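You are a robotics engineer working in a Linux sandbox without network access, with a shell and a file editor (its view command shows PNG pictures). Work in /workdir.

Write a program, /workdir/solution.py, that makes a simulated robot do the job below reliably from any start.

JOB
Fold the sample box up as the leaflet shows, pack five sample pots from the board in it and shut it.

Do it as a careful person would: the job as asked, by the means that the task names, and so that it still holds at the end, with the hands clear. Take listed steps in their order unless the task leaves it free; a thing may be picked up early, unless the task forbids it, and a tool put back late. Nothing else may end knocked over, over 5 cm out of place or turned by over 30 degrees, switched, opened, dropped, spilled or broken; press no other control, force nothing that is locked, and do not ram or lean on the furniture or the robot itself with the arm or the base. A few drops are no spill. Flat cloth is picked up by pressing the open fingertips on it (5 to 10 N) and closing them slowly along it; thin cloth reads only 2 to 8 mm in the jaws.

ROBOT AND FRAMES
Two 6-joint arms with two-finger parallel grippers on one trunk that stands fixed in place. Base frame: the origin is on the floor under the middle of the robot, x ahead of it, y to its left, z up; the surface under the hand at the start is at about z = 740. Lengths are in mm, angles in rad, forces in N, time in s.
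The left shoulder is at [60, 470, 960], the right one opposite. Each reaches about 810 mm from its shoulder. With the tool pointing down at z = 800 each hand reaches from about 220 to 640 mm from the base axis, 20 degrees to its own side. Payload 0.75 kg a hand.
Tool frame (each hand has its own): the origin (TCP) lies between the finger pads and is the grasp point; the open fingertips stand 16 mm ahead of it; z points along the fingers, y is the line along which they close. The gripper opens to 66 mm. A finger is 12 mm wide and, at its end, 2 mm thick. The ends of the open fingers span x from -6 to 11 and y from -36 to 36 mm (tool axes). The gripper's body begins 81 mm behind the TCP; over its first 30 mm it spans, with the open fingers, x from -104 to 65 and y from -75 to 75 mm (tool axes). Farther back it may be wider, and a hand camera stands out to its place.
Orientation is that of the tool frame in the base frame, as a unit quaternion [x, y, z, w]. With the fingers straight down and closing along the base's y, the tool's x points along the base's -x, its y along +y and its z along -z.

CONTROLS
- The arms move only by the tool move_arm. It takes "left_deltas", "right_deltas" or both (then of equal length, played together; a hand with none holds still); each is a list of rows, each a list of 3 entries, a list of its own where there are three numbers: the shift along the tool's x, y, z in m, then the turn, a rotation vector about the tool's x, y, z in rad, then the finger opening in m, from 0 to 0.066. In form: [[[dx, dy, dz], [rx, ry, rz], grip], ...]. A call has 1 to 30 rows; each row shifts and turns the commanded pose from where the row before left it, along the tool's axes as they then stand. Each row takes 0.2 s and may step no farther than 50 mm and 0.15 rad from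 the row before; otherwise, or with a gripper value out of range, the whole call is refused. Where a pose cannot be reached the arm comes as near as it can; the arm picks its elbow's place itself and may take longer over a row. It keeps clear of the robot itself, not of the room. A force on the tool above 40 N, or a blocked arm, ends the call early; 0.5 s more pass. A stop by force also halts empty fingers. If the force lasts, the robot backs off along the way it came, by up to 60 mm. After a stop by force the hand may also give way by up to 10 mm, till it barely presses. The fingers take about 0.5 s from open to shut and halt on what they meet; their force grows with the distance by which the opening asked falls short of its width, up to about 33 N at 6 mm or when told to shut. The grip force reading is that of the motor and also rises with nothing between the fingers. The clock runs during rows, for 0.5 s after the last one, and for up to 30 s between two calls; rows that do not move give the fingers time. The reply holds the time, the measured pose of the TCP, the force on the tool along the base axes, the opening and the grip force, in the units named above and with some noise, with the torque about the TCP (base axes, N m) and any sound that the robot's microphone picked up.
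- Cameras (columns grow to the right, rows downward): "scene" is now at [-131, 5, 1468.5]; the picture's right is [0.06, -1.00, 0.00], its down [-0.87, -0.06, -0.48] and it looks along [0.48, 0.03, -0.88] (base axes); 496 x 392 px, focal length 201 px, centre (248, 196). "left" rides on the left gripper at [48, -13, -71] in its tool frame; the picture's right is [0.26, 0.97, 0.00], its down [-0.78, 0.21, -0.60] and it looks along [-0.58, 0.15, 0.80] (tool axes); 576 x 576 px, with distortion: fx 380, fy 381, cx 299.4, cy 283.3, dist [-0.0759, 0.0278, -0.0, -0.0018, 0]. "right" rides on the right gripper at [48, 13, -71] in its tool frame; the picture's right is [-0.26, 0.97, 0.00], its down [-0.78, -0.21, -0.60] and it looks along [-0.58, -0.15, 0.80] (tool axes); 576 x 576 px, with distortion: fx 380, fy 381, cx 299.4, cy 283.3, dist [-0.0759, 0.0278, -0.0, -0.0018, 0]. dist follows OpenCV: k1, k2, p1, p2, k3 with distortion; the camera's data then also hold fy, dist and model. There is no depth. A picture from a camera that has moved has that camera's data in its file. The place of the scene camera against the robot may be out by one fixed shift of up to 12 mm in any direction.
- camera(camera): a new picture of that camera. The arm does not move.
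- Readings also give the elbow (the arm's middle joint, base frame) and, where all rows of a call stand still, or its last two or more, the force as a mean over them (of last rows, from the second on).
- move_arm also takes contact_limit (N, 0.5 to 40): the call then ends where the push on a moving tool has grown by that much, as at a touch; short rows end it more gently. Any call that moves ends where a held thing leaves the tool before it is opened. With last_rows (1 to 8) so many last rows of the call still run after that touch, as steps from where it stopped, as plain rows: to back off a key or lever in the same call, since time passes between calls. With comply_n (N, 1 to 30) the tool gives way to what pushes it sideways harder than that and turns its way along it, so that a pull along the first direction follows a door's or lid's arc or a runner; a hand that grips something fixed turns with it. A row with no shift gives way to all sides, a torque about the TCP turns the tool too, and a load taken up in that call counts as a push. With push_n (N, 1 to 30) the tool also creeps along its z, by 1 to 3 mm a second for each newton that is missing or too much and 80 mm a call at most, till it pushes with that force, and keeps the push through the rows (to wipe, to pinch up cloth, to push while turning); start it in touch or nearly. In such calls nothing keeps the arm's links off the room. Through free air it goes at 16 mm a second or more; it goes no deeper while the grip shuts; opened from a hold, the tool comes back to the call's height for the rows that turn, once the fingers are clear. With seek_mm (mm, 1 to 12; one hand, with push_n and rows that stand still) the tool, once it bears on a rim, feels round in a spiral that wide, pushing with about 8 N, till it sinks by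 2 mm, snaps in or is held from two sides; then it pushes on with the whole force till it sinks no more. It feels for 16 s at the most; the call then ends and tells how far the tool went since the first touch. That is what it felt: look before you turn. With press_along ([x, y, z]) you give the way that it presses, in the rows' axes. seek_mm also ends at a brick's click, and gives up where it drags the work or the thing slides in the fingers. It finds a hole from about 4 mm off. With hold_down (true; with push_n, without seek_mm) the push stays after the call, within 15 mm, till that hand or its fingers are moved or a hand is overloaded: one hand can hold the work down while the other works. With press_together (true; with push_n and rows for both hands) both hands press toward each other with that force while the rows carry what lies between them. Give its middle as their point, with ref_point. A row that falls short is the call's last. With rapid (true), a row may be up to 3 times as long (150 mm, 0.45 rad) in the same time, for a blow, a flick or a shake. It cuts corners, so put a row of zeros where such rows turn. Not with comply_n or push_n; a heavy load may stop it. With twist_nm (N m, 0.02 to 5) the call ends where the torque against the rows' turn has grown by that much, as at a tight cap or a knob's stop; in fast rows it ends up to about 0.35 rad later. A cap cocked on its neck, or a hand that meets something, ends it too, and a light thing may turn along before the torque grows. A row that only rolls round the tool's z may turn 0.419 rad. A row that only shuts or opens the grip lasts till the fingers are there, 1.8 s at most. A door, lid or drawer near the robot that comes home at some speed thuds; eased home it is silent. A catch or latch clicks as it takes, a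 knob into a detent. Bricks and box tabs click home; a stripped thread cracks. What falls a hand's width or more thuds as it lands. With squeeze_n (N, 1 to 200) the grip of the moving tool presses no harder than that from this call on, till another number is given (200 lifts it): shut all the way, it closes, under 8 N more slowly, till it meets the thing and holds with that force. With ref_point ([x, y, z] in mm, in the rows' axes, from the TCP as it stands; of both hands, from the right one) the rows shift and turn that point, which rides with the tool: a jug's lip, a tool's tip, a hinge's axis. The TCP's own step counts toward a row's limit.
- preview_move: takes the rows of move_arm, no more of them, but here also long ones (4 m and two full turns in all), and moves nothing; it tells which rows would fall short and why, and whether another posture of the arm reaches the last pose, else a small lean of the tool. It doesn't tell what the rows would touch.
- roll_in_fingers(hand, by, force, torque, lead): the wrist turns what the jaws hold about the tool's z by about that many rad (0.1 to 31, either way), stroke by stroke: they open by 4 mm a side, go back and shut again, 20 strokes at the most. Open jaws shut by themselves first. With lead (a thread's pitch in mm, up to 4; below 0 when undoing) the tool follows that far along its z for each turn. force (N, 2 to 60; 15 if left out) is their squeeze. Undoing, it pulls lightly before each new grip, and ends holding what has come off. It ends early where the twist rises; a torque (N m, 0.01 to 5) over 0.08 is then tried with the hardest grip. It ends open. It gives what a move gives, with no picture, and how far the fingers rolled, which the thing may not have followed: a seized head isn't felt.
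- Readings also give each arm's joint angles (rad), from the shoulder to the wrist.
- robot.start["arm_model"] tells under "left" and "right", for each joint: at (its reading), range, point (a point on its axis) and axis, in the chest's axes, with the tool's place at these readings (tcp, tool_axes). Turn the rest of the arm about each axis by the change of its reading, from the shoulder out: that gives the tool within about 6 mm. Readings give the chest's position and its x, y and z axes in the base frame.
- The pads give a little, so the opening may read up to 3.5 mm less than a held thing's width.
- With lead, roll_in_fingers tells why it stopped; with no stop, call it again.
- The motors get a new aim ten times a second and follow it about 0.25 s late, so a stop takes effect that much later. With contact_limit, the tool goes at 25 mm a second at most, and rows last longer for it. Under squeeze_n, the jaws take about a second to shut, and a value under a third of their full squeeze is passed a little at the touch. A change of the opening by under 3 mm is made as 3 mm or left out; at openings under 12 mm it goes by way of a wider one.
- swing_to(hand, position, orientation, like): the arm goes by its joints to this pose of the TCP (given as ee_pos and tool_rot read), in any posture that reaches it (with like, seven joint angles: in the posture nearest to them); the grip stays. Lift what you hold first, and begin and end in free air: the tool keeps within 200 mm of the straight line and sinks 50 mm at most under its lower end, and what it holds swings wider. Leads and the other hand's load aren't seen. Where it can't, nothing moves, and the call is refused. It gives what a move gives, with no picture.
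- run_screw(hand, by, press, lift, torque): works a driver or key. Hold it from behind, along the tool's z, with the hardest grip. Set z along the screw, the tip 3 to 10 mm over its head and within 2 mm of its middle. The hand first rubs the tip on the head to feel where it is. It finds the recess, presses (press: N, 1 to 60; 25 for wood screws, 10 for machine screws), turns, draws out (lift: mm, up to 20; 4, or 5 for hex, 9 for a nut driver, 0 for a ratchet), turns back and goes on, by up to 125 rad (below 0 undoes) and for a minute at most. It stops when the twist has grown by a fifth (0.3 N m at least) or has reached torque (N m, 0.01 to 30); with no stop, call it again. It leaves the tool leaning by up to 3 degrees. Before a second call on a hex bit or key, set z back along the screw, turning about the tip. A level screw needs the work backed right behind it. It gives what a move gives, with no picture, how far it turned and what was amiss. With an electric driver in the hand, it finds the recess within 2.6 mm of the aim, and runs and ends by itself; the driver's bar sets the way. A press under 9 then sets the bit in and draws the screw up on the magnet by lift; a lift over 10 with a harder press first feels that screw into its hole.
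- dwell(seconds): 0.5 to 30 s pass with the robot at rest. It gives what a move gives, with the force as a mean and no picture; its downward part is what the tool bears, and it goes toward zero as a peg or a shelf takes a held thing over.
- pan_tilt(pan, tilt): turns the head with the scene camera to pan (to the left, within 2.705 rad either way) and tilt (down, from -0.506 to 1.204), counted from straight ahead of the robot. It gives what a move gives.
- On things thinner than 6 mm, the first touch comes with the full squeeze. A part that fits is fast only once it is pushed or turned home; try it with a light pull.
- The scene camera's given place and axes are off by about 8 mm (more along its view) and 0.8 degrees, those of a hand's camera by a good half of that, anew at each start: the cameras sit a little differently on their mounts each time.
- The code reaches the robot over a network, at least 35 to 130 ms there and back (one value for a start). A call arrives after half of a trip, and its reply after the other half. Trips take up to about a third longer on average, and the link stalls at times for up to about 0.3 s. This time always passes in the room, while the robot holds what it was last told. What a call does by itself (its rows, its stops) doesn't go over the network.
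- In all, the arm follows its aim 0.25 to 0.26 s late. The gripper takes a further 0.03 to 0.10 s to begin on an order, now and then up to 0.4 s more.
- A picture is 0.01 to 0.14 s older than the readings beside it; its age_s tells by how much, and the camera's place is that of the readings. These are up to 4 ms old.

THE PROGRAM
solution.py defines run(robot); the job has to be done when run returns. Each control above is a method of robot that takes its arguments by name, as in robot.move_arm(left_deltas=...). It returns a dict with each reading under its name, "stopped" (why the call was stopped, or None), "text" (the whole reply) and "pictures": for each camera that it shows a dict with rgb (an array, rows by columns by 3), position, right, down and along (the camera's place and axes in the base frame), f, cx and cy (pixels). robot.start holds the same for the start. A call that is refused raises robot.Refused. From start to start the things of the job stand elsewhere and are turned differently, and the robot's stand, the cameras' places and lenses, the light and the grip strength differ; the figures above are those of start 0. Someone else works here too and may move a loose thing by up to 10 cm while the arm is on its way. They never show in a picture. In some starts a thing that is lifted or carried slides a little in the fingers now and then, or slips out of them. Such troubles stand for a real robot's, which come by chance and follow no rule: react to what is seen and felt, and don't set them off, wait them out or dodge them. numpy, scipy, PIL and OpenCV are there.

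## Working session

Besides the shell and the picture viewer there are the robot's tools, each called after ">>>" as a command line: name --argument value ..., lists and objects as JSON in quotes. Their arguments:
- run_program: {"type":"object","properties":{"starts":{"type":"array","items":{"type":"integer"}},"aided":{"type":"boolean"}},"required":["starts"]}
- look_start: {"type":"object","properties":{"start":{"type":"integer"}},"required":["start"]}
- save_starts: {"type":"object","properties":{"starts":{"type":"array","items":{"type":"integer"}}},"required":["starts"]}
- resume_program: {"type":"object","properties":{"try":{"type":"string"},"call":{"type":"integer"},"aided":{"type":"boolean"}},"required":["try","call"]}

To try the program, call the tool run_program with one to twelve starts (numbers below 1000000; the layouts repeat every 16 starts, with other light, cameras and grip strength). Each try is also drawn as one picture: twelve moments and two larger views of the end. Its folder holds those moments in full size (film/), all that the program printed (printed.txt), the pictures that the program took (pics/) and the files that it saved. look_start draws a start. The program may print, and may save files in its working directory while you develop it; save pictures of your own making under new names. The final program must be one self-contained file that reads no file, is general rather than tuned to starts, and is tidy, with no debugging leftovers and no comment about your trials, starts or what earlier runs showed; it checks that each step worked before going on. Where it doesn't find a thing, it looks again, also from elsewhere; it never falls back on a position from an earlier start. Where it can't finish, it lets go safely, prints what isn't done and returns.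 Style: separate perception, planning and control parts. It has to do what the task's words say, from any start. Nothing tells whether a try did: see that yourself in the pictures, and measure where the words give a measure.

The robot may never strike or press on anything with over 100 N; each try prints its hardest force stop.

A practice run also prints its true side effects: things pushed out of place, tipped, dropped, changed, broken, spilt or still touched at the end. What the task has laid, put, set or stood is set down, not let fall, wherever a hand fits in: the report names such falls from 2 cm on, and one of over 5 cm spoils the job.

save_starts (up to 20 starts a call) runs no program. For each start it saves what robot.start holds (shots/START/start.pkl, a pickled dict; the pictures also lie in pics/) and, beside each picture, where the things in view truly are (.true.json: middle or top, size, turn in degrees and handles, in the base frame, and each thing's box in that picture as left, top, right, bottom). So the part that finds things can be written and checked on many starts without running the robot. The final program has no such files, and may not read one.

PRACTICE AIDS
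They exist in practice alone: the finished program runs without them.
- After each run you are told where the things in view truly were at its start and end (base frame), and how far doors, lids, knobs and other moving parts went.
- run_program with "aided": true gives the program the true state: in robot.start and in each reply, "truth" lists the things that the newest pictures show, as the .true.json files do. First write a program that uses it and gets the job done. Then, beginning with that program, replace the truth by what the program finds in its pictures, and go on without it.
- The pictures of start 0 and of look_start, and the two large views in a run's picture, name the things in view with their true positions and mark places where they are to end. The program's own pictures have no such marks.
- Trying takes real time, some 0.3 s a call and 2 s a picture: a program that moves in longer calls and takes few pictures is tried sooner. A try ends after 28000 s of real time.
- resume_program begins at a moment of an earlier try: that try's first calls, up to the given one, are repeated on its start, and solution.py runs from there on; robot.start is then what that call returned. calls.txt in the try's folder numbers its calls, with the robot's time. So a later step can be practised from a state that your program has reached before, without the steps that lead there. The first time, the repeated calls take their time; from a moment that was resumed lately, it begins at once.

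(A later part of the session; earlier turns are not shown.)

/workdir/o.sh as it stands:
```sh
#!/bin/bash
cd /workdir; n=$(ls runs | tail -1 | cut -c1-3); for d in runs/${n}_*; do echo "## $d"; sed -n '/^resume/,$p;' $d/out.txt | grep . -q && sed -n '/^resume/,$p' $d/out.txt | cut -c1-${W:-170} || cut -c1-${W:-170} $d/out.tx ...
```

```bash
cd /workdir && cat src/d_control.py dev/h.py dev/x5.py dev/x3.py dev/x4.py
```

```text
# ======================================================================================================================
# Control
# ======================================================================================================================

SAG = np.array([0.0, 2.1, 2.0, 6.0, 3.0, 0.0]) / 1000
FRICTION = np.array([0.3, 5.6, 4.5, 2.3, 3.3, 2.5]) / 1000
FRICTION_PER_LOAD = np.array([0.0, 1.0, 1.0, 5.0, 3.0, 0.0]) / 1000
ROW_SHIFT, ROW_TURN, ROW_JOINT, ROWS_PER_CALL, MOST_PAUSES = 42.0, 0.14, 0.17, 30, 8


@dataclass
class Servo:
    """What is known of one arm: the joint angles ordered and aimed at, and the way that each joint last went."""
    ordered: np.ndarray
    aim: np.ndarray
    grip: float
    drift: np.ndarray = field(default_factory=lambda: np.zeros(6))
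    in_step: bool = False


class Rig:
    """Moves the soft arms to true poses, allowing for their calibration, sag, friction and load."""

    def __init__(self, robot):
        self.robot, self.reading = robot, robot.start
        self.calibration = first_calibrations(robot.start)
        self.servo = {hand: Servo(self.read_joints(hand), self.read_joints(hand), self.gap(hand)) for hand in HANDS}

    def read_joints(self, hand):
        return read_joints(self.reading, hand)

    def joints(self, hand):
        return self.read_joints(hand) + self.calibration[hand].joints

    def gap(self, hand):
        return read_gap(self.reading, hand)

    def balls(self, hand):
        return Arm(hand, self.joints(hand)).balls(self.gap(hand))[None]

    def force(self, hand):
        return np.array(self.reading[hand + '_ft_force'], float)

    def torque(self, hand):
        return np.array(self.reading[hand + '_torque'], float)

    def pose(self, hand, side=0):
        """Where the hand truly is, as a stroke of one pose."""
        arm, gap = Arm(hand, self.joints(hand)), self.gap(hand)
        tip = arm.tcp + self.calibration[hand].shift + arm.rot @ fingertip(arm.rot, side, gap)
        return Stroke.of_tip(tip, arm.rot, gap, side, self.servo[hand].grip)

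    def locate(self, hand, stroke):
        """Where the point of the hand truly is that the stroke's last pose has as its tip."""
        now = self.pose(hand)
        return now.tcp[0] + now.rot[0] @ stroke.rot[-1].T @ (stroke.tip[-1] - stroke.tcp[-1])

    def follow(self, hand, stroke, **options):
        """Plays a stroke; tells whether it ran to its end."""
        calibration = self.calibration[hand]
        joints = solve_arm(hand, stroke.tcp - calibration.shift, stroke.rot)
        if joint_room(hand, joints).min() < -15:
            raise Trouble(f'a pose is beyond the reach of the {hand} arm')
        load = Arm(hand, joints).torques(stroke.tip - calibration.shift, stroke.force)
        return self.follow_joints(hand, joints, stroke.grip, load, **options)

    def follow_joints(self, hand, joints, grips, load=0.0, carrying=False, **options):
        """Unless a thing is being carried, it is no reason to stop that the fingers lose touch."""
        servo, other = self.servo[hand], self.servo[OTHER[hand]]
        orders, grips = self.orders_for(hand, joints, load), np.broadcast_to(grips, len(joints))
        done, pauses = 0, 0
        while done < len(orders):
            rows, served, kept = [], [], other.ordered
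            for number in range(done, len(orders)):
                more = self.rows_between(hand, servo.ordered, orders[number], grips[number])
                if len(rows) + len(more) > ROWS_PER_CALL and rows:
                    break
                rows, served = rows + more, served + [number] * len(more)
                servo.ordered, servo.grip = orders[number], float(grips[number])
            done = served[-1] + 1
            if not self.call('move_arm', **{hand + '_deltas': rows}, **options):
                row, pauses = re.search(r'row (\d+).*left the tool', self.reading['stopped']), pauses + 1
                if carrying or not row or pauses > MOST_PAUSES:
                    return False
                self.restore(OTHER[hand], kept)
                done = min(served[int(row[1]) - 1] + 1, len(orders) - 1)
        return True

    def orders_for(self, hand, joints, load):
        servo, aims = self.servo[hand], joints - self.calibration[hand].joints
        weights = Arm(hand, joints).weight_torques()
        orders = aims + load / JOINT_STIFFNESS - SAG * weights
        for aim, order, weight in zip(aims, orders, weights):
            servo.drift, servo.aim = np.clip(servo.drift + (aim - servo.aim) / 0.004, -1, 1), aim
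            order += servo.drift * (FRICTION + FRICTION_PER_LOAD * np.abs(weight))
        return np.clip(orders, JOINT_RANGE[:, 0] + 0.002, JOINT_RANGE[:, 1] - 0.002)

    def restore(self, hand, order):
        """Gives a hand back the order that a stop has taken from it."""
        servo = self.servo[hand]
        rows, servo.ordered = self.rows_between(hand, servo.ordered, order, servo.grip), order
        self.call('move_arm', **{hand + '_deltas': rows})

    @staticmethod
    def rows_between(hand, start, end, grip):
        for count in itertools.count(max(1, int(np.ceil(np.abs(end - start).max() / ROW_JOINT)))):
            arm = Arm(hand, np.linspace(start, end, count + 1))
            back = np.swapaxes(arm.rot[:-1], 1, 2)
            shifts, turns = rotate(back, np.diff(arm.tcp, axis=0)), to_rotvec(back @ arm.rot[1:])
            if np.linalg.norm(shifts, axis=1).max() <= ROW_SHIFT and np.linalg.norm(turns, axis=1).max() <= ROW_TURN:
                return [[list(shift / 1000), list(by), float(grip) / 1000] for shift, by in zip(shifts, turns)]

    def call(self, control, **arguments):
        try:
            self.reading = getattr(self.robot, control)(**arguments)
        except self.robot.Refused as refusal:
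            for hand in HANDS:
                self.lose_step(hand)
            raise Trouble(f'{control} was refused: {refusal}') from None
        if self.reading['stopped']:
            for hand in HANDS:
                self.lose_step(hand)
        return not self.reading['stopped']

    def lose_step(self, hand):
        """The robot's own aim for this hand is no longer known exactly."""
        servo = self.servo[hand]
        servo.ordered, servo.in_step = self.read_joints(hand), False

    def regain_step(self, hand):
        """In free air, sets the robot's aim to the one on record, which rows can only change by steps."""
        servo = self.servo[hand]
        if not servo.in_step:
            arm = Arm(hand, servo.ordered)
            servo.in_step = self.call('swing_to', hand=hand, position=arm.tcp.tolist(),
                                      orientation=Rotation.from_matrix(arm.rot).as_quat().tolist())

    def move(self, hand, stroke, **options):
        if not self.follow(hand, stroke, **options):
            raise Trouble(f'the {hand} hand was stopped: {self.reading["stopped"]}')

    def wait(self, seconds):
        self.call('dwell', seconds=seconds)

    def press(self, hand, pose, newtons):
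        """Feels for the level surface that the pose names, from just above it, and presses a fingertip on it."""
        calibration, astray = self.calibration[hand], 0.0
        for stroke in (pose[[0] * 3].shifted(vectors(0, 0, [6, 3, 1])) + pose.pushing(-3 * Z), pose[[0, 0]].pushing(-newtons * Z)):
            self.move(hand, stroke)
            found = self.locate(hand, pose)[2] - pose.tip[0, 2]
            astray += found
            if abs(astray) > 9:
                break
            calibration.shift = calibration.shift - Z * found
            self.servo[hand].aim = self.read_joints(hand)
        if abs(astray) > 9 or self.force(hand)[2] < newtons / 4:
            calibration.shift = calibration.shift + Z * (astray - found * (abs(astray) > 9))
            raise Trouble(f'the {hand} hand did not come to press where it should')

    def picture(self, camera):
        self.wait(0.5)
        reply = self.robot.camera(camera=camera)
        return View(camera, reply['pictures'][camera], self.reading, self.calibration)


# ---- development harness ----
import pickle,glob,io,time,os,traceback
np.set_printoptions(precision=1,suppress=True,linewidth=220)
G=globals()
import builtins,sys
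OUT=[]
def print(*a,**k):
    OUT.append(' '.join(map(str,a)))
    if LOUD: builtins.print(*a,**k)
LOUD=False
def fail():
    t=traceback.format_exc(limit=-3);OUT.append(t);builtins.print(' | '.join(l.strip() for l in t.split('\n') if l.strip().startswith(('File','<','T','V','I','K','A','N')))[-400:])
class Pk(pickle.Pickler):
    def persistent_id(s,o):
        if isinstance(o,type) and G.get(o.__name__) is o and o.__module__==Trouble.__module__: return o.__name__
        if isinstance(o,Spy): return 'ROBOT'
class Up(pickle.Unpickler):
    robot=None
    def persistent_load(s,n): return s.robot if n=='ROBOT' else G[n]
def dumps(o): f=io.BytesIO();Pk(f).dump(o);return f.getvalue()
def loads(b,robot=None): u=Up(io.BytesIO(b));u.robot=robot;return u.load()
def ab(k): return ''.join(w[0] for w in k.split()).upper() if k!='lid' else 'LID'
class Spy:
    def __init__(s,robot):
        s.r,s.Refused,s.start,s.truth,s.n=robot,robot.Refused,robot.start,{},0;s.log=[];s.take(robot.start)
    def take(s,r):
        pots=[t for t in r.get('truth') or [] if t['name']=='sample pot' and 'centre' in t]
        if pots: s.truth['pots']=pots
        for t in r.get('truth') or []: s.truth[t['name'].replace('sample box ','')]=t
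        s.time=r.get('time',getattr(s,'time',0));s.last=r
    def __getattr__(s,k):
        f=getattr(s.r,k)
        def g(**kw):
            r=f(**kw);s.n+=1;s.take(r)
            s.log.append(f"{s.n} {k} "+' '.join(f"{h[0]} {np.round(r[h+'_ee_pos'],1)} F{np.round(r[h+'_ft_force'])} g{r[h+'_finger_gap']}" for h in HANDS if h+'_deltas' in kw)+f" {len(kw.get('left_deltas',kw.get('right_deltas',[])))}")
            if r.get('stopped') and 'left the tool' not in r['stopped']: print('\n'.join('      '+l for l in s.log[-3:]))
            if r.get('stopped'): print('   STOP',s.n,k,r['stopped'][:90])
            snd=[l for l in r.get('text','').split('\n') if re.search('click|sound|hear|thud|crack|microph',l)]
            if snd: print('   SOUND',s.n,snd,[k for k in r if re.search('sound|hear|mic',k)])
            if 'short' in r.get('text',''): print('   SHORT',s.n,[l for l in r['text'].split('\n') if 'short' in l][0][:160])
            return r
        return g
    def box(s):
        t=s.truth['sample box'];return Box(*t['centre'][:2],t['yaw'],{n:s.truth.get(n,{}).get('now',0.) for n in list(PANELS)[1:]})
LAST={}
def show(b):
    ch={k:a for k,a in b.angles.items() if abs(a-LAST.get(k,0))>1.5};LAST.update(ch)
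    return f"{b.x:.0f},{b.y:.0f},{b.yaw:.0f} "+' '.join(f'{ab(k)}:{a:.0f}' for k,a in ch.items())
class Dev(Job):
    cheat=False;quiet=False;film=()
    def __init__(s,robot,prev=None):
        s.spy=Spy(robot);s.marks={};s.looks=[];s.stage=None;s.extra={}
        if not robot.start.get('time',1)>0: Job.__init__(s,s.spy)
        else:
            for f in sorted(glob.glob('/workdir/runs/*/marks.pkl'))[::-1]:
                s.marks=pickle.load(open(f,'rb'))
                if any(abs(v[0]-robot.start['time'])<.35 for v in s.marks.values()): print(f);break
            else: raise Trouble('no mark')
            s.stage=min(s.marks,key=lambda k:abs(s.marks[k][0]-robot.start['time']));t,s.spy.n,b=s.marks[s.stage]
            print('resume',s.stage,t,robot.start['time']);st,T=loads(b,s.spy);s.__dict__.update(st);s.spy.truth={**T,**s.spy.truth}
            s.marks={k:v for k,v in s.marks.items() if v[0]<=t}
    def state(s): return {k:v for k,v in s.__dict__.items() if k not in('spy','marks','looks','stage')}
    def mark(s,name):
        r=s.rig.reading;s.rig.reading={k:v for k,v in r.items() if k!='pictures'}
        s.marks[name]=(s.spy.time,s.spy.n,dumps((s.state(),s.spy.truth)));s.rig.reading=r
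        print(f'== {name} call {s.spy.n} t {s.spy.time:.0f}',show(s.spy.box()) if 'sample box' in s.spy.truth else '')
    def do(s,name,f,*a):
        if name in s.marks: return
        f(*a);s.mark(name)
    def note(s,tag,*v):
        if not s.quiet: print('  ',tag,*[x if isinstance(x,str) else np.round(x,1) for x in v],'|',show(s.spy.box()) if 'sample box' in s.spy.truth else '')
    def tip(s,tag,hand,side=0):
        F=s.spy.box().frame;p=s.rig.pose(hand,side);s.note(f'{tag} {hand[0]}',F.into(p.tip[0]),s.rig.force(hand)@F.rot,s.rig.gap(hand))
    def trace(s,tag,hand,stroke,parts=1,**kw):
        for rows in np.array_split(np.arange(len(stroke)),parts):
            part=stroke[rows];s.rig.move(hand,part,**kw);F=s.world.box.frame
            s.note(tag,F.into(part.tip[-1]).round(),'err',(s.rig.locate(hand,part)-part.tip[-1])@F.rot,'F',(s.rig.force(hand)@F.rot).round(),s.rig.gap(hand))
            if s.film: s.spy.camera(camera=hand);print('      ',' '.join(f'{ab(k)} {s.spy.box().frame.into(s.spy.truth[k]["centre"]).round()}' for k in s.film))
    def sight(s,view,reach=0,sweep=0):
        aided='sample box' in s.spy.truth
        s.looks.append(dumps(dict(n=s.spy.n,world=s.world,reach=reach,truth=s.spy.box() if aided else None,views=[packview(view)])))
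        if aided and s.cheat: s.world.box=s.world.box.bent(s.spy.box().angles)
        b,share=Job.sight(s,view,reach,sweep)
        if aided:
            t=s.spy.box();d=b.place-t.place;d[2]=wrap(d[2])
            if not s.quiet: print('   fit',s.spy.n,view.camera[0],reach,f'{share:.2f}',d,' '.join(f'{ab(k)}:{a-t.angles[k]:+.0f}' for k,a in b.angles.items() if abs(a-t.angles[k])>3))
            if s.cheat: b=b.bent(t.angles)
        return b,share
    def folding(s,groups):
        while True:
            agenda=[g for g in ([st for st in g if st.name not in s.marks] for g in FOLDING) if g]
            if not agenda or not any(st in g for g in FOLDING[:groups] for st in agenda[0]): return
            n=s.spy.n;plan,step=s.next_step(agenda,any(f'before {st.name}' in s.marks for st in agenda[0]))
            if s.spy.n>n: s.mark(f'before {step.name}')
            print('  plan',step.name,plan.hand,round(plan.merit),plan.way.cost)
            s.do(step.name,getattr(s,'fold_'+step.kind),plan,step)
    def packing(s):
        while len(s.world.packed)<5:
            t=time.time();plan=plan_packing(s.world)
            print('  carry',plan.hand,plan.start.round(),plan.goal.round(),round(plan.merit),'lean',np.degrees(np.arccos(-plan.pick.rot[0,2,2])).round(),f'{time.time()-t:.1f}s')
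            s.carry(plan);s.mark(f'pot {len(s.marks)}')
            if 'pots' in s.spy.truth: print('     ',[s.spy.box().frame.into(t['centre']).round().tolist() for t in s.spy.truth['pots']])
    def save(s):
        open('out.txt','w').write('\n'.join(OUT)+'\n');open('log.txt','w').write('\n'.join(s.spy.log));pickle.dump(s.marks,open('marks.pkl','wb'));pickle.dump(s.looks,open('looks.pkl','wb'))
def packview(v):
    d=dict(v.__dict__);d['tones']=cv2.imencode('.jpg',np.clip(np.exp(v.tones)-10,0,255).round().astype(np.uint8),[1,97,cv2.IMWRITE_JPEG_SAMPLING_FACTOR,cv2.IMWRITE_JPEG_SAMPLING_FACTOR_444])[1];d['blind']=np.packbits(v.blind);return d
def unpackview(d):
    v=View.__new__(View);v.__dict__.update(d);v.tones=np.log(cv2.imdecode(d['tones'],1).astype(np.float32)+10);v.blind=np.unpackbits(d['blind'])[:v.tones[...,0].size].reshape(v.tones.shape[:2])>0;return v
def lid_pt(alpha,s,off=CARD/2):
    return vectors(0,74-s*cosd(alpha)+off*sind(alpha),50.7+s*sind(alpha)+off*cosd(alpha))
def tuck_pt(alpha,phi,r):
    d=phi-alpha
    return lid_pt(alpha,138.3,0)+vectors(0,-r*cosd(d)-CARD/2*sind(d),-r*sind(d)+CARD/2*cosd(d))
def fork(rear,front,flip):
    _,y,z=np.moveaxis(np.atleast_2d(rear-front),-1,0)
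    return Stroke.of_tip(rear,hand_rot(90,-np.degrees(np.arctan2(z,y)),0,flip),np.minimum(np.hypot(y,z),66),flip)
def sweep(flip):
    psi=ramp(40,90,5);al=ramp(90,30,5)
    pts=np.r_[vectors(0,[228,222,210],[100,102,105]),vectors(0,74+170*cosd(psi),1.5+170*sind(psi)),lid_pt(al,np.interp(al,[55,90],[108,121]))]
    tilt=np.r_[[15]*3,np.linspace(15,8,len(psi)),np.linspace(8,-10,len(al))]
    return Stroke.of_tip(pts,hand_rot(90,tilt,0,flip),66,flip)
def run(robot):
    j=Dev(robot);j.cheat=True;rig=j.rig;e=j.extra;hand='left'
    def first():
        ways=[]
        for flip in (1,-1):
            s=sweep(flip);ways.append(Way({'descend':s[[0]*4].shifted(vectors(0,0,[100,60,30,0])),'sweep':s},leading=LID,cost=flip*0.01))
        plan=choose(ways,j.world,hands=['left']);print(plan.merit);st=j.begin(plan);e['flip']=int(np.sign(plan.way.cost))
        rig.move(hand,st['descend']);j.trace('sweep',hand,st['sweep'],8)
    try:
        j.do('swept',first);F=j.world.box.frame;flip=e['flip']
        al=np.array([27,24,22,20.]);j.trace('down',hand,Stroke.of_tip(lid_pt(al,108),hand_rot(90,-10,0,flip),66,flip).placed(F))
        ph=np.r_[50,ramp(50,104,5)];j.trace('fork',hand,fork(lid_pt(20,108),tuck_pt(20,ph,28),flip).placed(F),4,squeeze_n=25)
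        al=np.array([18,16,15.]);j.trace('in',hand,fork(lid_pt(al,108),tuck_pt(al,104,28),flip).placed(F),3)
        al=np.array([13,11,9,7.]);j.trace('on',hand,fork(lid_pt(al,108),vectors(0,-61,59),flip).placed(F),2)
        al=np.array([7,5,3,1,0,-1.]);s=Stroke.of_tip(lid_pt(al,108),hand_rot(90,8,0,flip),50,flip).placed(F);j.trace('shut',hand,s,3)
        j.trace('off',hand,s.onward(40*Z,5),2);rig.wait(10);j.note('after');rig.picture(hand)
    except Exception: fail()
    finally: j.save()
def run(robot):
    j=Dev(robot);j.cheat=True;rig=j.rig
    try:
        j.do('survey',j.survey);j.folding(7);j.packing()
    except Exception: fail()
    finally: j.save()
def run(robot):
    j=Dev(robot);j.cheat=True;rig=j.rig;e=j.extra
    def first():
        plan=choose(front_ways(),j.world,AMPLE-5);strokes=j.begin(plan);bias=j.prise(plan,strokes)
        rig.move(plan.hand,strokes['stand'].turned(bias));rig.wait(6);rig.move(plan.hand,strokes['rear'].turned(bias))
        e.update(plan=plan,bias=bias,strokes=strokes)
    try:
        j.do('rear',first)
        plan,bias,strokes=e['plan'],e['bias'],e['strokes'];hand=plan.hand
        F=j.world.box.frame@plan.way.frame;r=plan.way.strokes['squeeze'].rot[0];flip=int(np.sign(r[0,1]))
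        def at(z,gap,grip,f=0,tilt=2,fx=0): return Stroke.of_tip(vectors(-CARD/2,0,z),hand_rot(0,tilt,0,flip),gap,-flip,grip,vectors(fx,0,np.negative(f))).placed(F).turned(bias)
        def an(): print('      ',[j.spy.truth[k]['now'] for k in ('front wall','wall top','inner wall')],[l for l in j.spy.last['text'].split('\n') if l.split(':')[0] not in j.spy.last and 'truth' not in l][:4])
        for k in range(3):
            if k:
                j.trace('open',hand,at([9]*4,14,14,0,[6,3,0,-3],0));an()
                j.trace('shut',hand,at([9]*4,10,0,0,-3,0));an()
            j.trace('tilt',hand,at(9,10,0,6,ramp(-3 if k else -1,7,1.5),3));an()
        rig.move(hand,strokes['leave'].turned(bias).shifted(-4*Z));j.note('left');an()
        j.let_go(plan)
        top=Stroke.of_tip(vectors(4,0,53),hand_rot(90,0,0,flip),50).placed(F).turned(bias)
        j.world=j.world.bent(ROLLED)
        j.reach(hand,top.shifted(40*Z));rig.move(hand,top.shifted(10*Z))
        rig.press(hand,top,14);an()
        for f in (20,26,0):
            j.trace(f'top {f}',hand,top[[0]*8].pushing(-f*Z));an()
        rig.move(hand,top.onward(60*Z,20));an()
        j.look();j.mark('front wall')
    except Exception: fail()
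    finally: j.save()
```

```bash
cd /workdir && cat src/b_vision.py
```

```text
# ======================================================================================================================
# Perception: models of the things are laid over the pictures and moved until their edges match
# ======================================================================================================================

# How the logarithms of red, green and blue rise from the surroundings into a thing; UNKNOWN takes any change.
CARD_TONE, BOARD_TONE, WHITE_TONE, UNKNOWN = np.array([[-1.2, 3.4, -1.2], [-3, 6.3, -3], [0, 0, 0.8], [0, 0, 0]])
ANY_TONES = np.array([[0, 1, 0], [-1, 2, -1], [1.5, 0, -1.5]], np.float32)
CLEAR_EDGE = 0.2
JOINT_DOUBT = np.radians([0.5, 1.2, 1.5, 2.0, 3.0, 2.0])
MOUNT_DOUBT = {'scene': (8, 8, 8, 0.8, 0.8, 0.8), 'left': (4, 4, 4, 0.3, 0.3, 0.3), 'right': (4, 4, 4, 0.3, 0.3, 0.3)}
POSE_DOUBT = (0.8, 0.8, 0.8, 0.2, 0.2, 0.2)


@dataclass
class Calibration:
    """Where a camera is said to sit on its hand, and how the arm and the camera differ from what is said."""
    seat: Frame = None
    joints: np.ndarray = field(default_factory=lambda: np.zeros(6))
    shift: np.ndarray = field(default_factory=lambda: np.zeros(3))
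    mount: np.ndarray = field(default_factory=lambda: np.zeros(6))


def read_pose(reading, hand):
    return np.array(reading[hand + '_ee_pos'], float), Rotation.from_quat(reading[hand + '_tool_rot']).as_matrix()


def read_joints(reading, hand):
    return solve_arm(hand, *read_pose(reading, hand))


def read_gap(reading, hand):
    return float(np.clip(reading[hand + '_finger_gap'], 0, FULL_GAP))


def read_camera(picture):
    axes = Rotation.from_matrix(np.column_stack([picture['right'], picture['down'], picture['along']]))
    return Frame(np.array(picture['position'], float), axes.as_matrix())


def first_calibrations(start):
    seats = {hand: Frame(*read_pose(start, hand)).inverse() @ read_camera(start['pictures'][hand]) for hand in HANDS}
    return {camera: Calibration(seats.get(camera)) for camera in ('scene',) + HANDS}


class View:
    """One picture and the place of the camera that took it."""

    def __init__(self, camera, picture, reading, calibrations):
        self.camera, self.calibrations = camera, calibrations
        self.tones = np.log(cv2.GaussianBlur(picture['rgb'].astype(np.float32), (0, 0), 0.8) + 10)
        self.focal = np.array([picture['f'], picture.get('fy', picture['f'])])
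        self.centre = np.array([picture['cx'], picture['cy']])
        self.distortion = np.array(picture.get('dist', np.zeros(5)), float)
        self.joints = {hand: read_joints(reading, hand) for hand in HANDS}
        self.gaps = {hand: read_gap(reading, hand) for hand in HANDS}
        self.mounted = calibrations[camera].seat or read_camera(picture)
        if camera in HANDS:
            tool = read_camera(picture) @ self.mounted.inverse()
            self.joints[camera] = solve_arm(camera, tool.origin, tool.rot)
        self.nudge = np.zeros(6)
        self.blind = self.find_blind()

    def carrier(self):
        """The true frame of the hand that carries the camera."""
        if self.camera not in HANDS:
            return Frame.flat(0, 0, 0)
        calibration = self.calibrations[self.camera]
        arm = Arm(self.camera, self.joints[self.camera] + calibration.joints)
        return Frame(arm.tcp + calibration.shift, arm.rot) @ Frame.of_step(self.nudge)

    def frame(self):
        return self.carrier() @ self.mounted @ Frame.of_step(self.calibrations[self.camera].mount)

    def project(self, points):
        """Pixels of points given in the camera's frame."""
        flat = points[..., :2] / np.maximum(points[..., 2:], 1)
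        x, y = flat[..., 0], flat[..., 1]
        k1, k2, p1, p2, _ = self.distortion
        r2 = np.minimum(x * x + y * y, 2.5)
        skew = np.stack([2 * p1 * x * y + p2 * (r2 + 2 * x * x), p1 * (r2 + 2 * y * y) + 2 * p2 * x * y], -1)
        return (flat * (1 + k1 * r2 + k2 * r2 * r2)[..., None] + skew) * self.focal + self.centre

    def rays(self, pixels):
        matrix = np.array([[self.focal[0], 0, self.centre[0]], [0, self.focal[1], self.centre[1]], Z])
        flat = cv2.undistortPoints(np.asarray(pixels, float).reshape(-1, 1, 2), matrix, self.distortion)[:, 0]
        return unit(vectors(*flat.T, 1)) @ self.frame().rot.T

    def find_blind(self, cell=4):
        """The pixels in which the robot itself, or the rim of the picture, is in the way."""
        rows, columns = self.tones.shape[:2]
        grid = np.stack(np.meshgrid(np.arange(cell / 2, columns, cell), np.arange(cell / 2, rows, cell)), -1)
        eye, rays = self.frame().origin, self.rays(grid)
        blind = PLINTH.hides(eye, eye + 1500 * rays, 6)
        for hand in HANDS:
            if hand == self.camera:
                centres, radii = self.carrier().out(hand_balls(self.gaps[hand])) - eye, HAND_BALLS[:, 3] + 3
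                centres, radii = centres[BALL_SIDES != 0], radii[BALL_SIDES != 0]
            else:
                arm = Arm(hand, self.joints[hand] + self.calibrations[hand].joints)
                centres, radii = arm.balls(self.gaps[hand]) - eye, BALL_RADII + 8
            ahead = np.maximum(rays @ centres.T, 0)
            blind |= ((centres ** 2).sum(-1) - ahead ** 2 < radii ** 2).any(-1)
        blind = cv2.resize(blind.reshape(grid.shape[:2]).astype(np.uint8), (columns, rows), interpolation=0)
        return np.pad(blind[3:-3, 3:-3], 3, constant_values=1) > 0

    def index(self, pixels):
        rows, columns = self.blind.shape
        return (np.clip(pixels[..., 1] + 0.5, 0, rows - 1).astype(int),
                np.clip(pixels[..., 0] + 0.5, 0, columns - 1).astype(int))

    def match(self, inner, outer, tone):
        """For each row of pairs of points in the camera's frame, how well the pairs lie across edges."""
        inner, outer = self.index(self.project(inner)), self.index(self.project(outer))
        strength = edge_strength(self.tones[inner] - self.tones[outer], tone) / CLEAR_EDGE
        return (np.clip(strength - 0.4, -0.4, 1) * ~(self.blind[inner] | self.blind[outer])).mean(-1)


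def edge_strength(change, tone):
    strength = (change * tone).sum(-1)
    return strength if tone.any(-1).all() else np.where(tone.any(-1), strength, np.linalg.norm(change @ ANY_TONES.T, axis=-1))


@dataclass
class Edges:
    """Points on the edges of a thing, each with the way along and out of the edge, its tone and the part it is on."""
    points: np.ndarray
    along: np.ndarray
    outward: np.ndarray
    tone: np.ndarray
    part: np.ndarray

    @staticmethod
    def of_outline(corners, step, tone, part=0, closed=True):
        """For corners that run counterclockwise round a flat face."""
        corners = np.asarray(corners, float)
        ends = np.roll(corners, -1, axis=0)
        normal = unit(np.cross(corners - corners[0], ends - corners[0]).sum(0))
        points, along = [], []
        for a, b in zip(corners, ends if closed else ends[:-1]):
            count = int(np.linalg.norm(b - a) / step + 0.3)
            points += [a + (b - a) * (i + 0.5) / count for i in range(count)]
            along += [unit(b - a)] * count
        return Edges(np.array(points), np.array(along), np.cross(along, normal), np.tile(tone, (len(points), 1)),
                     np.full(len(points), part))

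    def __len__(self):
        return len(self.points)

    def __add__(self, other):
        return Edges(*(np.concatenate(pair) for pair in zip(vars(self).values(), vars(other).values())))

    def __getitem__(self, chosen):
        return Edges(*(part[chosen] for part in vars(self).values()))

    def placed(self, frames):
        origins, rots = np.array([f.origin for f in frames])[self.part], np.array([f.rot for f in frames])[self.part]
        return Edges(rotate(rots, self.points) + origins, rotate(rots, self.along), rotate(rots, self.outward),
                     self.tone, np.zeros_like(self.part))


class Shape:
    """A rigid thing on the table, with the numbers that place it: x, y and yaw."""

    def __init__(self, values, outline=None):
        self.values, self.outline = np.array(values, float), outline

    def frames(self, view):
        return [on_table(self.values[:3])]

    def edges(self, view):
        return self.outline


def trace_blank():
    """The edges of all panels, and for each point on a crease the number of the panel that turns about it."""
    def rectangle(xs, ys):
        return vectors(np.take(sorted(xs), (0, 1, 1, 0)), np.take(sorted(ys), (0, 0, 1, 1)), CARD)

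    names, traced, creases = list(PANELS), [], []
    for number, (name, panel) in enumerate(PANELS.items()):
        corners = vectors(*panel.outline.T, CARD)
        if cv2.contourArea(panel.outline.astype(np.float32), oriented=True) < 0:
            corners = corners[::-1]
        edges = Edges.of_outline(corners, 5, CARD_TONE, number)
        crease = np.zeros(len(edges), int)
        for other, neighbour in enumerate(PANELS.values()):
            beyond = (edges.points + 1.2 * edges.outward)[:, :2]
            meets = [cv2.pointPolygonTest(neighbour.outline.astype(np.float32), tuple(p), False) > 0 for p in beyond]
            if other != number:
                crease[meets] = max(number, other)
        if name == 'inner wall':
            on_tab = (np.abs(np.abs(edges.points[:, 0]) - np.mean(TAB_SPAN)) < np.ptp(TAB_SPAN) / 2)
            edges.points[on_tab & (edges.outward[:, 1] < -0.9), 1] -= TAB_LENGTH
        traced.append(edges)
        creases.append(crease)
    for side in (-1, 1):
        slot = Edges.of_outline(rectangle(np.multiply(side, SLOT_SPAN), SLOT_ROW), 4, -CARD_TONE, names.index('base'))
        traced.append(slot)
        creases.append(np.zeros(len(slot), int))
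    return sum(traced[1:], traced[0]), np.concatenate(creases)


BLANK_EDGES, BLANK_CREASES = trace_blank()


class BoxShape(Shape):
    """The box, with the angle of every panel after its place."""

    def __init__(self, box):
        super().__init__(np.r_[box.place, list(box.angles.values())])

    @property
    def box(self):
        return Box(*self.values[:3], dict(zip(list(PANELS)[1:], self.values[3:])))

    def frames(self, view):
        return list(self.box.panel_frames().values())

    def edges(self, view):
        frames, eye = self.frames(view), view.frame().origin
        angles = np.r_[90.0, self.values[3:]]
        edges = BLANK_EDGES[np.abs(angles[BLANK_CREASES]) > 30]
        creased = BLANK_CREASES[np.abs(angles[BLANK_CREASES]) > 30] > 0
        raised = np.array([frame.rot[2, 2] < 0.97 or frame.out(PANELS[name].frame.origin)[2] > TABLE_Z + 8
                           for name, frame in zip(PANELS, frames)])[edges.part]
        edges.tone[raised | creased] = UNKNOWN
        edges.points[raised, 2] = CARD / 2
        placed = edges.placed(frames)
        near = placed.points + 5 * unit(eye - placed.points)
        hidden = [solid.hides(eye, near) & (edges.part != part) for part, solid in enumerate(self.box.solids().values())]
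        return edges[~np.any(hidden, axis=0)]


class PotShape(Shape):
    """A pot, placed by x, y, an idle yaw and the height of its foot over the table."""

    def frames(self, view):
        return [Frame.flat(*self.values[:2], 0, TABLE_Z + self.values[3])]

    def edges(self, view):
        circle = np.linspace(0, 360, 36, endpoint=False)
        outward = vectors(cosd(circle), sind(circle), 0)
        rim = Edges(POT_RADIUS * outward + POT_HEIGHT * Z, np.cross(Z, outward), outward,
                    np.tile(WHITE_TONE, (len(circle), 1)), np.zeros(len(circle), int))
        rim.points[outward @ self.frames(view)[0].into(view.frame().origin) > POT_RADIUS, 2] -= POT_LID
        return rim


class Fingers(Shape):
    """The two open fingers of the hand that carries the camera."""

    def frames(self, view):
        return [view.carrier()]

    def edges(self, view):
        lines = []
        for side in (-1, 1):
            inner, outer = vectors([-1.14, 9.12], side * (view.gaps[view.camera] / 2 - 0.18), TIP_AHEAD)
            corners = [inner + vectors(-10.2, 2.4 * side, -30), inner, outer, outer + vectors(5, 10.7 * side, -25)]
            lines.append(Edges.of_outline(corners, 1.6, UNKNOWN, closed=False))
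        return lines[0] + lines[1]


class Sighting:
    """One thing in one view: where its edges should show, and where edges do show nearby."""

    def __init__(self, view, shape, screens=()):
        self.view, self.shape, self.screens = view, shape, screens

    def visible(self):
        edges = self.shape.edges(self.view)
        points, frame = edges.placed(self.shape.frames(self.view)).points, self.view.frame()
        local = frame.into(points)
        seen = local[:, 2] > 20
        if not isinstance(self.shape, Fingers):
            seen &= ~self.view.blind[self.view.index(self.view.project(local))]
        for solid in self.screens:
            seen &= ~solid.hides(frame.origin, points)
        return edges[seen]

    def pixels(self, offset=0.0):
        points = self.edges.placed(self.shape.frames(self.view)).points
        return self.view.project(self.view.frame().into(points + offset))

    def measure(self, reach):
        self.edges = self.visible()
        placed, pixels = self.edges.placed(self.shape.frames(self.view)), self.pixels()
        self.normals = unit(self.pixels(placed.along) - pixels)[:, ::-1] * (1, -1)
        self.normals *= np.sign(((self.pixels(placed.outward) - pixels) * self.normals).sum(-1) + 1e-9)[:, None]
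        self.found, self.weights = pixels, np.zeros(len(pixels))
        if not len(pixels):
            return
        steps = np.arange(-reach - 1.5, reach + 1.6, 0.5)
        line = (pixels[:, None] + steps[:, None] * self.normals[:, None]).astype(np.float32)
        tones = cv2.remap(self.view.tones, line, None, cv2.INTER_LINEAR, borderMode=cv2.BORDER_REPLICATE)
        strength, steps = edge_strength(tones[:, :-4] - tones[:, 4:], self.edges.tone[:, None]), steps[2:-2]
        best = np.argmax((strength * np.exp(-0.5 * (steps / reach) ** 2))[:, 1:-1], axis=1) + 1
        before, peak, after = (strength[np.arange(len(best)), best + k] for k in (-1, 0, 1))
        between = np.clip((before - after) / np.minimum(before + after - 2 * peak, -1e-6) / 2, -1, 1)
        self.found = pixels + (steps[best] + between / 2)[:, None] * self.normals
        self.weights = np.clip(2 * peak / CLEAR_EDGE - 0.3, 0, 1)

    def misses(self):
        return ((self.found - self.pixels()) * self.normals).sum(-1)

    def agreement(self):
        """For each visible point of an edge, how far the picture bears it out."""
        self.measure(4)
        return self.weights * (np.abs(self.misses()) < 2.2)


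def adjust(sightings, unknowns, reaches):
    """Changes the unknowns, given as (values, expected values, doubts), until the models' edges lie on the pictures'."""
    free = [(values, i, mean, doubt) for values, means, doubts in unknowns
            for i, (mean, doubt) in enumerate(zip(np.broadcast_to(means, len(values)).tolist(), doubts)) if doubt > 0]
    for reach in reaches:
        for sighting in sightings:
            sighting.measure(reach)
        misses, weights = np.concatenate([s.misses() for s in sightings]), np.concatenate([s.weights for s in sightings])
        slopes = np.zeros((len(misses), len(free)))
        for column, (values, i, _, doubt) in enumerate(free):
            values[i] += doubt / 100
            slopes[:, column] = 100 * (misses - np.concatenate([s.misses() for s in sightings]))
            values[i] -= doubt / 100
        astray, step = np.array([(mean - values[i]) / doubt for values, i, mean, doubt in free]), np.zeros(len(free))
        for _ in range(8):
            trust = slopes.T * weights / (1 + ((misses - slopes @ step) / (reach / 4)) ** 2) / 4
            step = np.linalg.solve(trust @ slopes + np.eye(len(free)), trust @ misses + astray)
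        for (values, i, _, doubt), change in zip(free, step):
            values[i] += change * doubt


def grid(*axes):
    return np.stack(np.meshgrid(*axes, indexing='ij'), -1).reshape(-1, len(axes))


def around(middle, reach, step):
    return middle + step * np.arange(-round(reach / step), round(reach / step) + 1)


def rate_places(view, shape, places, slack, count=110):
    """How well the picture shows the thing at each of many places (x, y, yaw), give or take the slack."""
    edges = shape.edges(view).placed(shape.frames(view))
    edges = edges[np.unique(np.linspace(0, len(edges) - 1, count).astype(int))]
    home, camera = on_table(shape.values[:3]), view.frame()
    pairs = [home.into(edges.points + way * slack * edges.outward) for way in (-1, 1)]
    ratings = []
    for some in np.array_split(places, len(places) // 2000 + 1):
        rots, origins = np.swapaxes(turn(2, some[:, 2]), 1, 2), vectors(some[:, :1], some[:, 1:2], TABLE_Z)
        ratings.append(view.match(*(camera.into(points @ rots + origins) for points in pairs), edges.tone))
    return np.concatenate(ratings)


def search(view, shape, places, step, yaw_step):
    """Puts the thing at the best of these places, which lie a step apart; tells how well it shows there."""
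    ratings = rate_places(view, shape, places, step)
    best = places[np.argsort(ratings)[-40:]]
    finer = (best[:, None] + grid(*[around(0, s / 2, s / 4) for s in (step, step, yaw_step)])).reshape(-1, 3)
    ratings = rate_places(view, shape, finer, max(step / 2, 3.0), 300)
    shape.values[:3] = finer[np.argmax(ratings)]
    return ratings.max()


def align(view, shape, reach):
    """Turns a hand's view by up to so many degrees, till the thing shows where it is held to be."""
    edges = Sighting(view, shape).visible().placed(shape.frames(view))
    camera, hand = view.frame(), view.carrier()
    turns = grid(around(0, reach, 0.8), around(0, reach, 0.8), around(0, reach, 2.0))
    rots = Rotation.from_rotvec(turns, degrees=True).as_matrix()
    slack = 0.014 * np.linalg.norm(edges.points - camera.origin, axis=1, keepdims=True)
    ratings = view.match(*(camera.into(edges.points + way * slack * edges.outward) @ rots for way in (-1, 1)), edges.tone)
    rot = view.mounted.rot @ rots[np.argmax(ratings)] @ view.mounted.rot.T
    pivot = hand.into(camera.origin)
    view.nudge[:] = np.r_[pivot - rot @ pivot, np.degrees(to_rotvec(rot))]
    view.blind = view.find_blind()


def find_mount(view):
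    """From the sight of its own fingers, finds where a hand's camera sits."""
    fingers, mount = Fingers([]), view.calibrations[view.camera].mount
    sighting = Sighting(view, fingers)
    mount[:] = 0
    sighting.measure(1)
    shifts = grid(around(0, 13, 1), around(0, 12, 1), around(0, 14, 2))
    pixels = view.project(view.mounted.into(sighting.edges.points) - shifts[:, None])
    tones = cv2.GaussianBlur(view.tones, (0, 0), 1.5)
    change = tones[view.index(pixels - 3 * sighting.normals)] - tones[view.index(pixels + 3 * sighting.normals)]
    mount[:3] = shifts[np.argmax(np.minimum(edge_strength(change, UNKNOWN), 0.4).mean(-1))]
    adjust([sighting], [(mount, 0, MOUNT_DOUBT[view.camera])], (8, 5, 3))
    return sighting.agreement().mean()


def calibrate(views, shape):
    """Finds the errors of the arms and cameras, together with the place of the box, from several views of it."""
    calibrations, sightings = views[0].calibrations, [Sighting(view, shape) for view in views]
    unknowns = [(shape.values, shape.values, (30, 30, 10))]
    for camera in sorted({view.camera for view in views}):
        unknowns.append((calibrations[camera].mount, 0, MOUNT_DOUBT[camera]))
        if camera in HANDS:
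            unknowns += [(calibrations[camera].joints, 0, JOINT_DOUBT), (calibrations[camera].shift, 0, (1.5, 1.5, 1.5))]
    for view in views:
        if view.camera in HANDS:
            sightings.append(Sighting(view, Fingers([])))
            unknowns.append((view.nudge, 0, POSE_DOUBT))
    adjust(sightings, unknowns, (5, 4, 3))
    return [s.agreement().mean() for s in sightings]


def find_blank(view):
    shape = BoxShape(Box(400, 0, 0))
    search(view, shape, grid(np.arange(190, 680, 14.0), np.arange(-480, 560, 14.0), np.arange(-180, 180, 6.0)), 14, 6)
    sighting = Sighting(view, shape)
    adjust([sighting], [(shape.values, shape.values, (30, 30, 10))], (3, 2))
    return shape if sighting.agreement().sum() > 130 else None


def find_pots(view, middle, reach, foot, least=0.45):
    """The pots that stand at this height near a place, the clearest first."""
    eye = view.frame().origin
    step = max(2.0, np.linalg.norm(eye - vectors(*middle, TABLE_Z)) / 250)
    places = grid(around(middle[0], reach[0], step), around(middle[1], reach[1], step), [0.0])
    ratings = rate_places(view, PotShape([*middle, 0, foot]), places, 2 + step / 2)
    pots = []
    while ratings.max() > least and len(pots) < 2 * POT_COUNT:
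        pot = PotShape([*places[np.argmax(ratings)], foot])
        adjust([Sighting(view, pot)], [(pot.values, pot.values, (5, 5))], (4, 3))
        ratings[np.linalg.norm(places[:, :2] - pot.values[:2], axis=1) < 1.7 * POT_RADIUS] = -1
        pots.append(vectors(*pot.values[:2], TABLE_Z + foot))
    return pots


def find_board(view, pots):
    middle = np.median(pots, axis=0)
    corners = vectors(*(np.array([(-1, -1), (1, -1), (1, 1), (-1, 1)]) * BOARD_HALF[:2]).T, 2 * BOARD_HALF[2])
    shape = Shape([*middle[:2], 0], Edges.of_outline(corners, 5, BOARD_TONE))
    places = grid(around(middle[0], 60, 6), around(middle[1], 60, 6), np.arange(0, 180, 3.0))
    inside = np.abs(rotate(turn(2, -places[:, 2:]), np.array(pots) - vectors(places[:, :1], places[:, 1:2], 0)))
    carried = (inside[..., :2] < np.array(BOARD_HALF[:2]) - POT_RADIUS / 2).all(-1).sum(-1)
    search(view, shape, places[carried == carried.max()], 6, 3)
    adjust([Sighting(view, shape, map(pot_solid, pots))], [(shape.values, shape.values, (4, 4, 2))], (2,))
    return shape.values


def find_leaflet(view):
    """The place of the leaflet, which faces the robot, or None."""
    shape = Shape([600, 400, -90], Edges.of_outline(LEAFLET_SHEET, 8, WHITE_TONE))
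    places = grid(np.arange(300, 950, 16.0), np.arange(-800, 800, 16.0), np.arange(-150, -29, 5.0))
    if search(view, shape, places, 16, 5) < 0.4:
        return None
    adjust([Sighting(view, shape)], [(shape.values, shape.values, (10, 10, 4))], (3, 2))
    return shape.values


def fit_box(views, box, screens, reaches=(12, 8, 5, 3)):
    """Fits a box that is nearly right to these views, and tells how well they bear it out, from 0 to 1."""
    shape = BoxShape(box)
    sightings = [Sighting(view, shape, screens) for view in views]
    doubts = [6, 6, 2] + [4 * (angle > 10) for angle in box.angles.values()]
    unknowns = [(shape.values, shape.values.copy(), doubts)] + [(view.nudge, 0, POSE_DOUBT) for view in views]
    adjust(sightings, unknowns, reaches)
    agreement = np.concatenate([s.agreement() for s in sightings])
    weights = 1 + np.concatenate([s.edges.tone.any(-1) for s in sightings])
    return shape.box, (weights * agreement).sum() / (weights.sum() + 20)


def find_box(view, box, screens, reach, sweep):
    """Looks for the box, in the shape that it is held to have, within so many mm and degrees of its last place."""
    shape = BoxShape(box)
    step = np.linalg.norm(view.frame().origin - box.frame.origin) / 60
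    yaw_step = step / 2.5
    search(view, shape, grid(around(box.x, reach, step), around(box.y, reach, step), around(box.yaw, sweep, yaw_step)), step, yaw_step)
    return fit_box([view], shape.box, screens, (6, 4, 3))
```

```bash
cd /workdir && ./o.sh; ls runs/075_start7 runs/075_start7/pics | head -40; cat mont.py; tail -30 runs/075_start7/log.txt
```

```text
## runs/075_start7
resume pot 28 1385.9 1385.9
19.99
   fit 566 l 0 0.71 [-4.3  3.7  0.4] 
   sweep [  0. 194. 122.] err [-1.4 -0.3  0.2] F [ 5.  1. -2.] 65.9 | 344,231,-27 RS:89 RFE:90 RBE:86 FW:89 WT:91 IW:88 BW:48 RLW:99 LF:63 LS:90 LFE:90 LBE:87 LLW:90
   sweep [  0. 159. 149.] err [-0.2 -0.1 -0.1] F [ 4.  1. -1.] 65.9 | 344,231,-27 BW:60 LID:2
   sweep [  0. 118. 166.] err [-1.5 -0.1  0.4] F [ 4.  0. -1.] 65.9 | 344,231,-27 RBE:88 BW:73 LID:4 LBE:88
   sweep [ -0.  74. 172.] err [-2.7  1.  -0.2] F [-1.  1. -2.] 65.9 | 344,231,-27 BW:87 LID:5
   sweep [ -0.  46. 163.] err [0.6 0.7 0.9] F [1. 0. 3.] 65.9 | 340,221,-27 RBE:90 BW:90 LID:9
   sweep [  0.  20. 147.] err [-0.1  0.6  0.9] F [-4.  2.  1.] 65.9 | 340,221,-27 LID:24
   sweep [ -0.  -1. 128.] err [0.5 1.  2. ] F [-3.  2.  3.] 65.9 | 340,221,-27 LID:40
   sweep [  0. -19. 106.] err [0.2 1.6 3.2] F [-6.  3.  6.] 66.0 | 340,221,-27 LID:55 LF:60
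== swept call 575 t 1402 340,221,-27 
   down [  0. -27.  89.] err [ 0.6  6.7 15.7] F [-11.   3.  31.] 66.0 | 340,221,-27 LID:58 LF:58
   fork [  0. -27.  89.] err [ 1.1  2.  17.6] F [-12.   3.  32.] 66.0 | 340,221,-27 LID:55
   fork [  0. -27.  89.] err [1.2 0.8 8.1] F [-5.  2. 16.] 66.0 | 341,221,-27 LID:68
   fork [  0. -27.  89.] err [ 1.2 -0.7  5.6] F [-5.  1. 10.] 62.4 | 341,221,-27 LF:69
   fork [  0. -27.  89.] err [1.4 0.2 5.3] F [-5.  1. 10.] 57.3 | 341,221,-27 LF:82
   in [  0. -28.  86.] err [1.3 0.2 6.4] F [-4.  2. 10.] 57.0 | 341,221,-27 LID:69
   in [ -0. -29.  82.] err [ 1.4 -0.1  7.2] F [-3.  2. 10.] 57.0 | 341,221,-27 
   in [ -0. -30.  80.] err [ 1.4 -0.2  7. ] F [-5.  2. 11.] 57.0 | 341,221,-27 LID:72
   on [  0. -32.  73.] err [ 1.4 -5.6 11.6] F [ 2. -5. 12.] 64.0 | 341,221,-27 LF:65
      583 move_arm l [319.7 175.9 828.5] F[-3.  4. 11.] g57.0 1
      584 move_arm l [318.2 172.5 831.4] F[-1. -5. 12.] g64.0 2
      585 move_arm l [321.8 179.5 848.4] F[-3.  3. 10.] g64.6 2
   STOP 585 move_arm stopped in row 2 (left hand): the force on the tool passed its limit at 48 N (the readings
Traceback (most recent call last):
  File "solution.py", line 2258, in run
    al=np.array([13,11,9,7.]);j.trace('on',hand,fork(lid_pt(al,108),vectors(0,-61,59),flip).placed(F),2)
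                              ~~~~~~~^^^^^^^^^^^^^^^^^^^^^^^^^^^^^^^^^^^^^^^^^^^^^^^^^^^^^^^^^^^^^^^^^^^
  File "solution.py", line 2199, in trace
    part=stroke[rows];s.rig.move(hand,part,**kw);F=s.world.box.frame
                      ~~~~~~~~~~^^^^^^^^^^^^^^^^
  File "solution.py", line 1782, in move
    raise Trouble(f'the {hand} hand was stopped: {self.reading["stopped"]}')
<run_path>.Trouble: the left hand was stopped: stopped in row 2 (left hand): the force on the tool passed its limit at 48 N (the readings are from after the stop); the co
runs/075_start7:
calls.txt
film
film.png
log.txt
looks.pkl
marks.pkl
out.txt
pics
printed.txt
solution.py

runs/075_start7/pics:
631_left.json
631_left.png
634_left.json
634_left.png
import cv2,numpy as np,glob,sys
def mont(ims,cols,scale=1.0,out='tmp/a.png'):
    H=max(i.shape[0] for i in ims);W=max(i.shape[1] for i in ims)
    ims=[np.pad(i,((0,H-i.shape[0]),(0,W-i.shape[1]),(0,0))) for i in ims]
    while len(ims)%cols: ims.append(ims[0]*0)
    g=np.vstack([np.hstack(ims[i:i+cols]) for i in range(0,len(ims),cols)])
    if scale!=1: g=cv2.resize(g,None,fx=scale,fy=scale,interpolation=cv2.INTER_AREA if scale<1 else cv2.INTER_CUBIC)
    cv2.imwrite(out,g)
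if __name__=='__main__':
    # mont.py run pattern slice cols scale
    run=glob.glob(f'runs/{int(sys.argv[1]):03d}_*')[0]
    fs=sorted(glob.glob(f'{run}/pics/*{sys.argv[2]}.png'))
    fs=eval('fs['+sys.argv[3]+']') if ':' in sys.argv[3] else [fs[int(i)] for i in sys.argv[3].split(',')]
    ims=[]
    for f in fs:
        im=cv2.imread(f)
        if 'scene' in f:
            im=cv2.resize(im[60:300,110:390],(576,494),interpolation=cv2.INTER_CUBIC)
        else: im=im[::-1,::-1].copy()
        im=(255*(im/255.)**0.75).astype(np.uint8)
        cv2.putText(im,f.split('/')[-1][:-4],(5,25),0,0.8,(0,255,255),2); ims.append(im)
    mont(ims,int(sys.argv[4]),float(sys.argv[5]))
564 move_arm l [439.7 405.8 966. ] F[ 2. -1. -3.] g65.9 18
565 dwell  0
566 camera  0
567 move_arm l [436.6 406.6 866.6] F[ 1. -1.  2.] g65.9 5
568 move_arm l [421.1 378.  886.2] F[ 5. -1. -2.] g65.9 4
569 move_arm l [405.4 344.9 912.1] F[ 4. -1. -1.] g65.9 3
570 move_arm l [385.1 307.4 928.5] F[ 4. -2. -1.] g65.9 3
571 move_arm l [363.8 268.3 932.6] F[-0.  2. -2.] g65.9 3
572 move_arm l [352.7 239.8 923.1] F[ 1. -0.  3.] g65.9 3
573 move_arm l [339.7 215.7 904.1] F[-2.  4.  1.] g65.9 3
574 move_arm l [329.5 195.  883.7] F[-2.  3.  3.] g65.9 3
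575 move_arm l [320.9 178.8 859.2] F[-4.  5.  6.] g66.2 3
576 move_arm l [319.6 175.6 853.8] F[-9.  8. 31.] g66.6 4
577 move_arm l [321.2 177.7 858.2] F[-9.  8. 32.] g66.6 3
578 move_arm l [320.9 177.1 845.7] F[-4.  4. 16.] g66.2 3
579 move_arm l [320.5 176.9 840.5] F[-4.  3. 10.] g62.4 3
580 move_arm l [321.6 179.2 838. ] F[-4.  3. 10.] g57.3 3
581 move_arm l [320.8 177.9 834.6] F[-3.  3. 10.] g57.0 1
582 move_arm l [320.1 176.5 830.8] F[-2.  3. 10.] g57.0 1
583 move_arm l [319.7 175.9 828.5] F[-3.  4. 11.] g57.0 1
584 move_arm l [318.2 172.5 831.4] F[-1. -5. 12.] g64.0 2
585 move_arm l [321.8 179.5 848.4] F[-3.  3. 10.] g64.6 2
```

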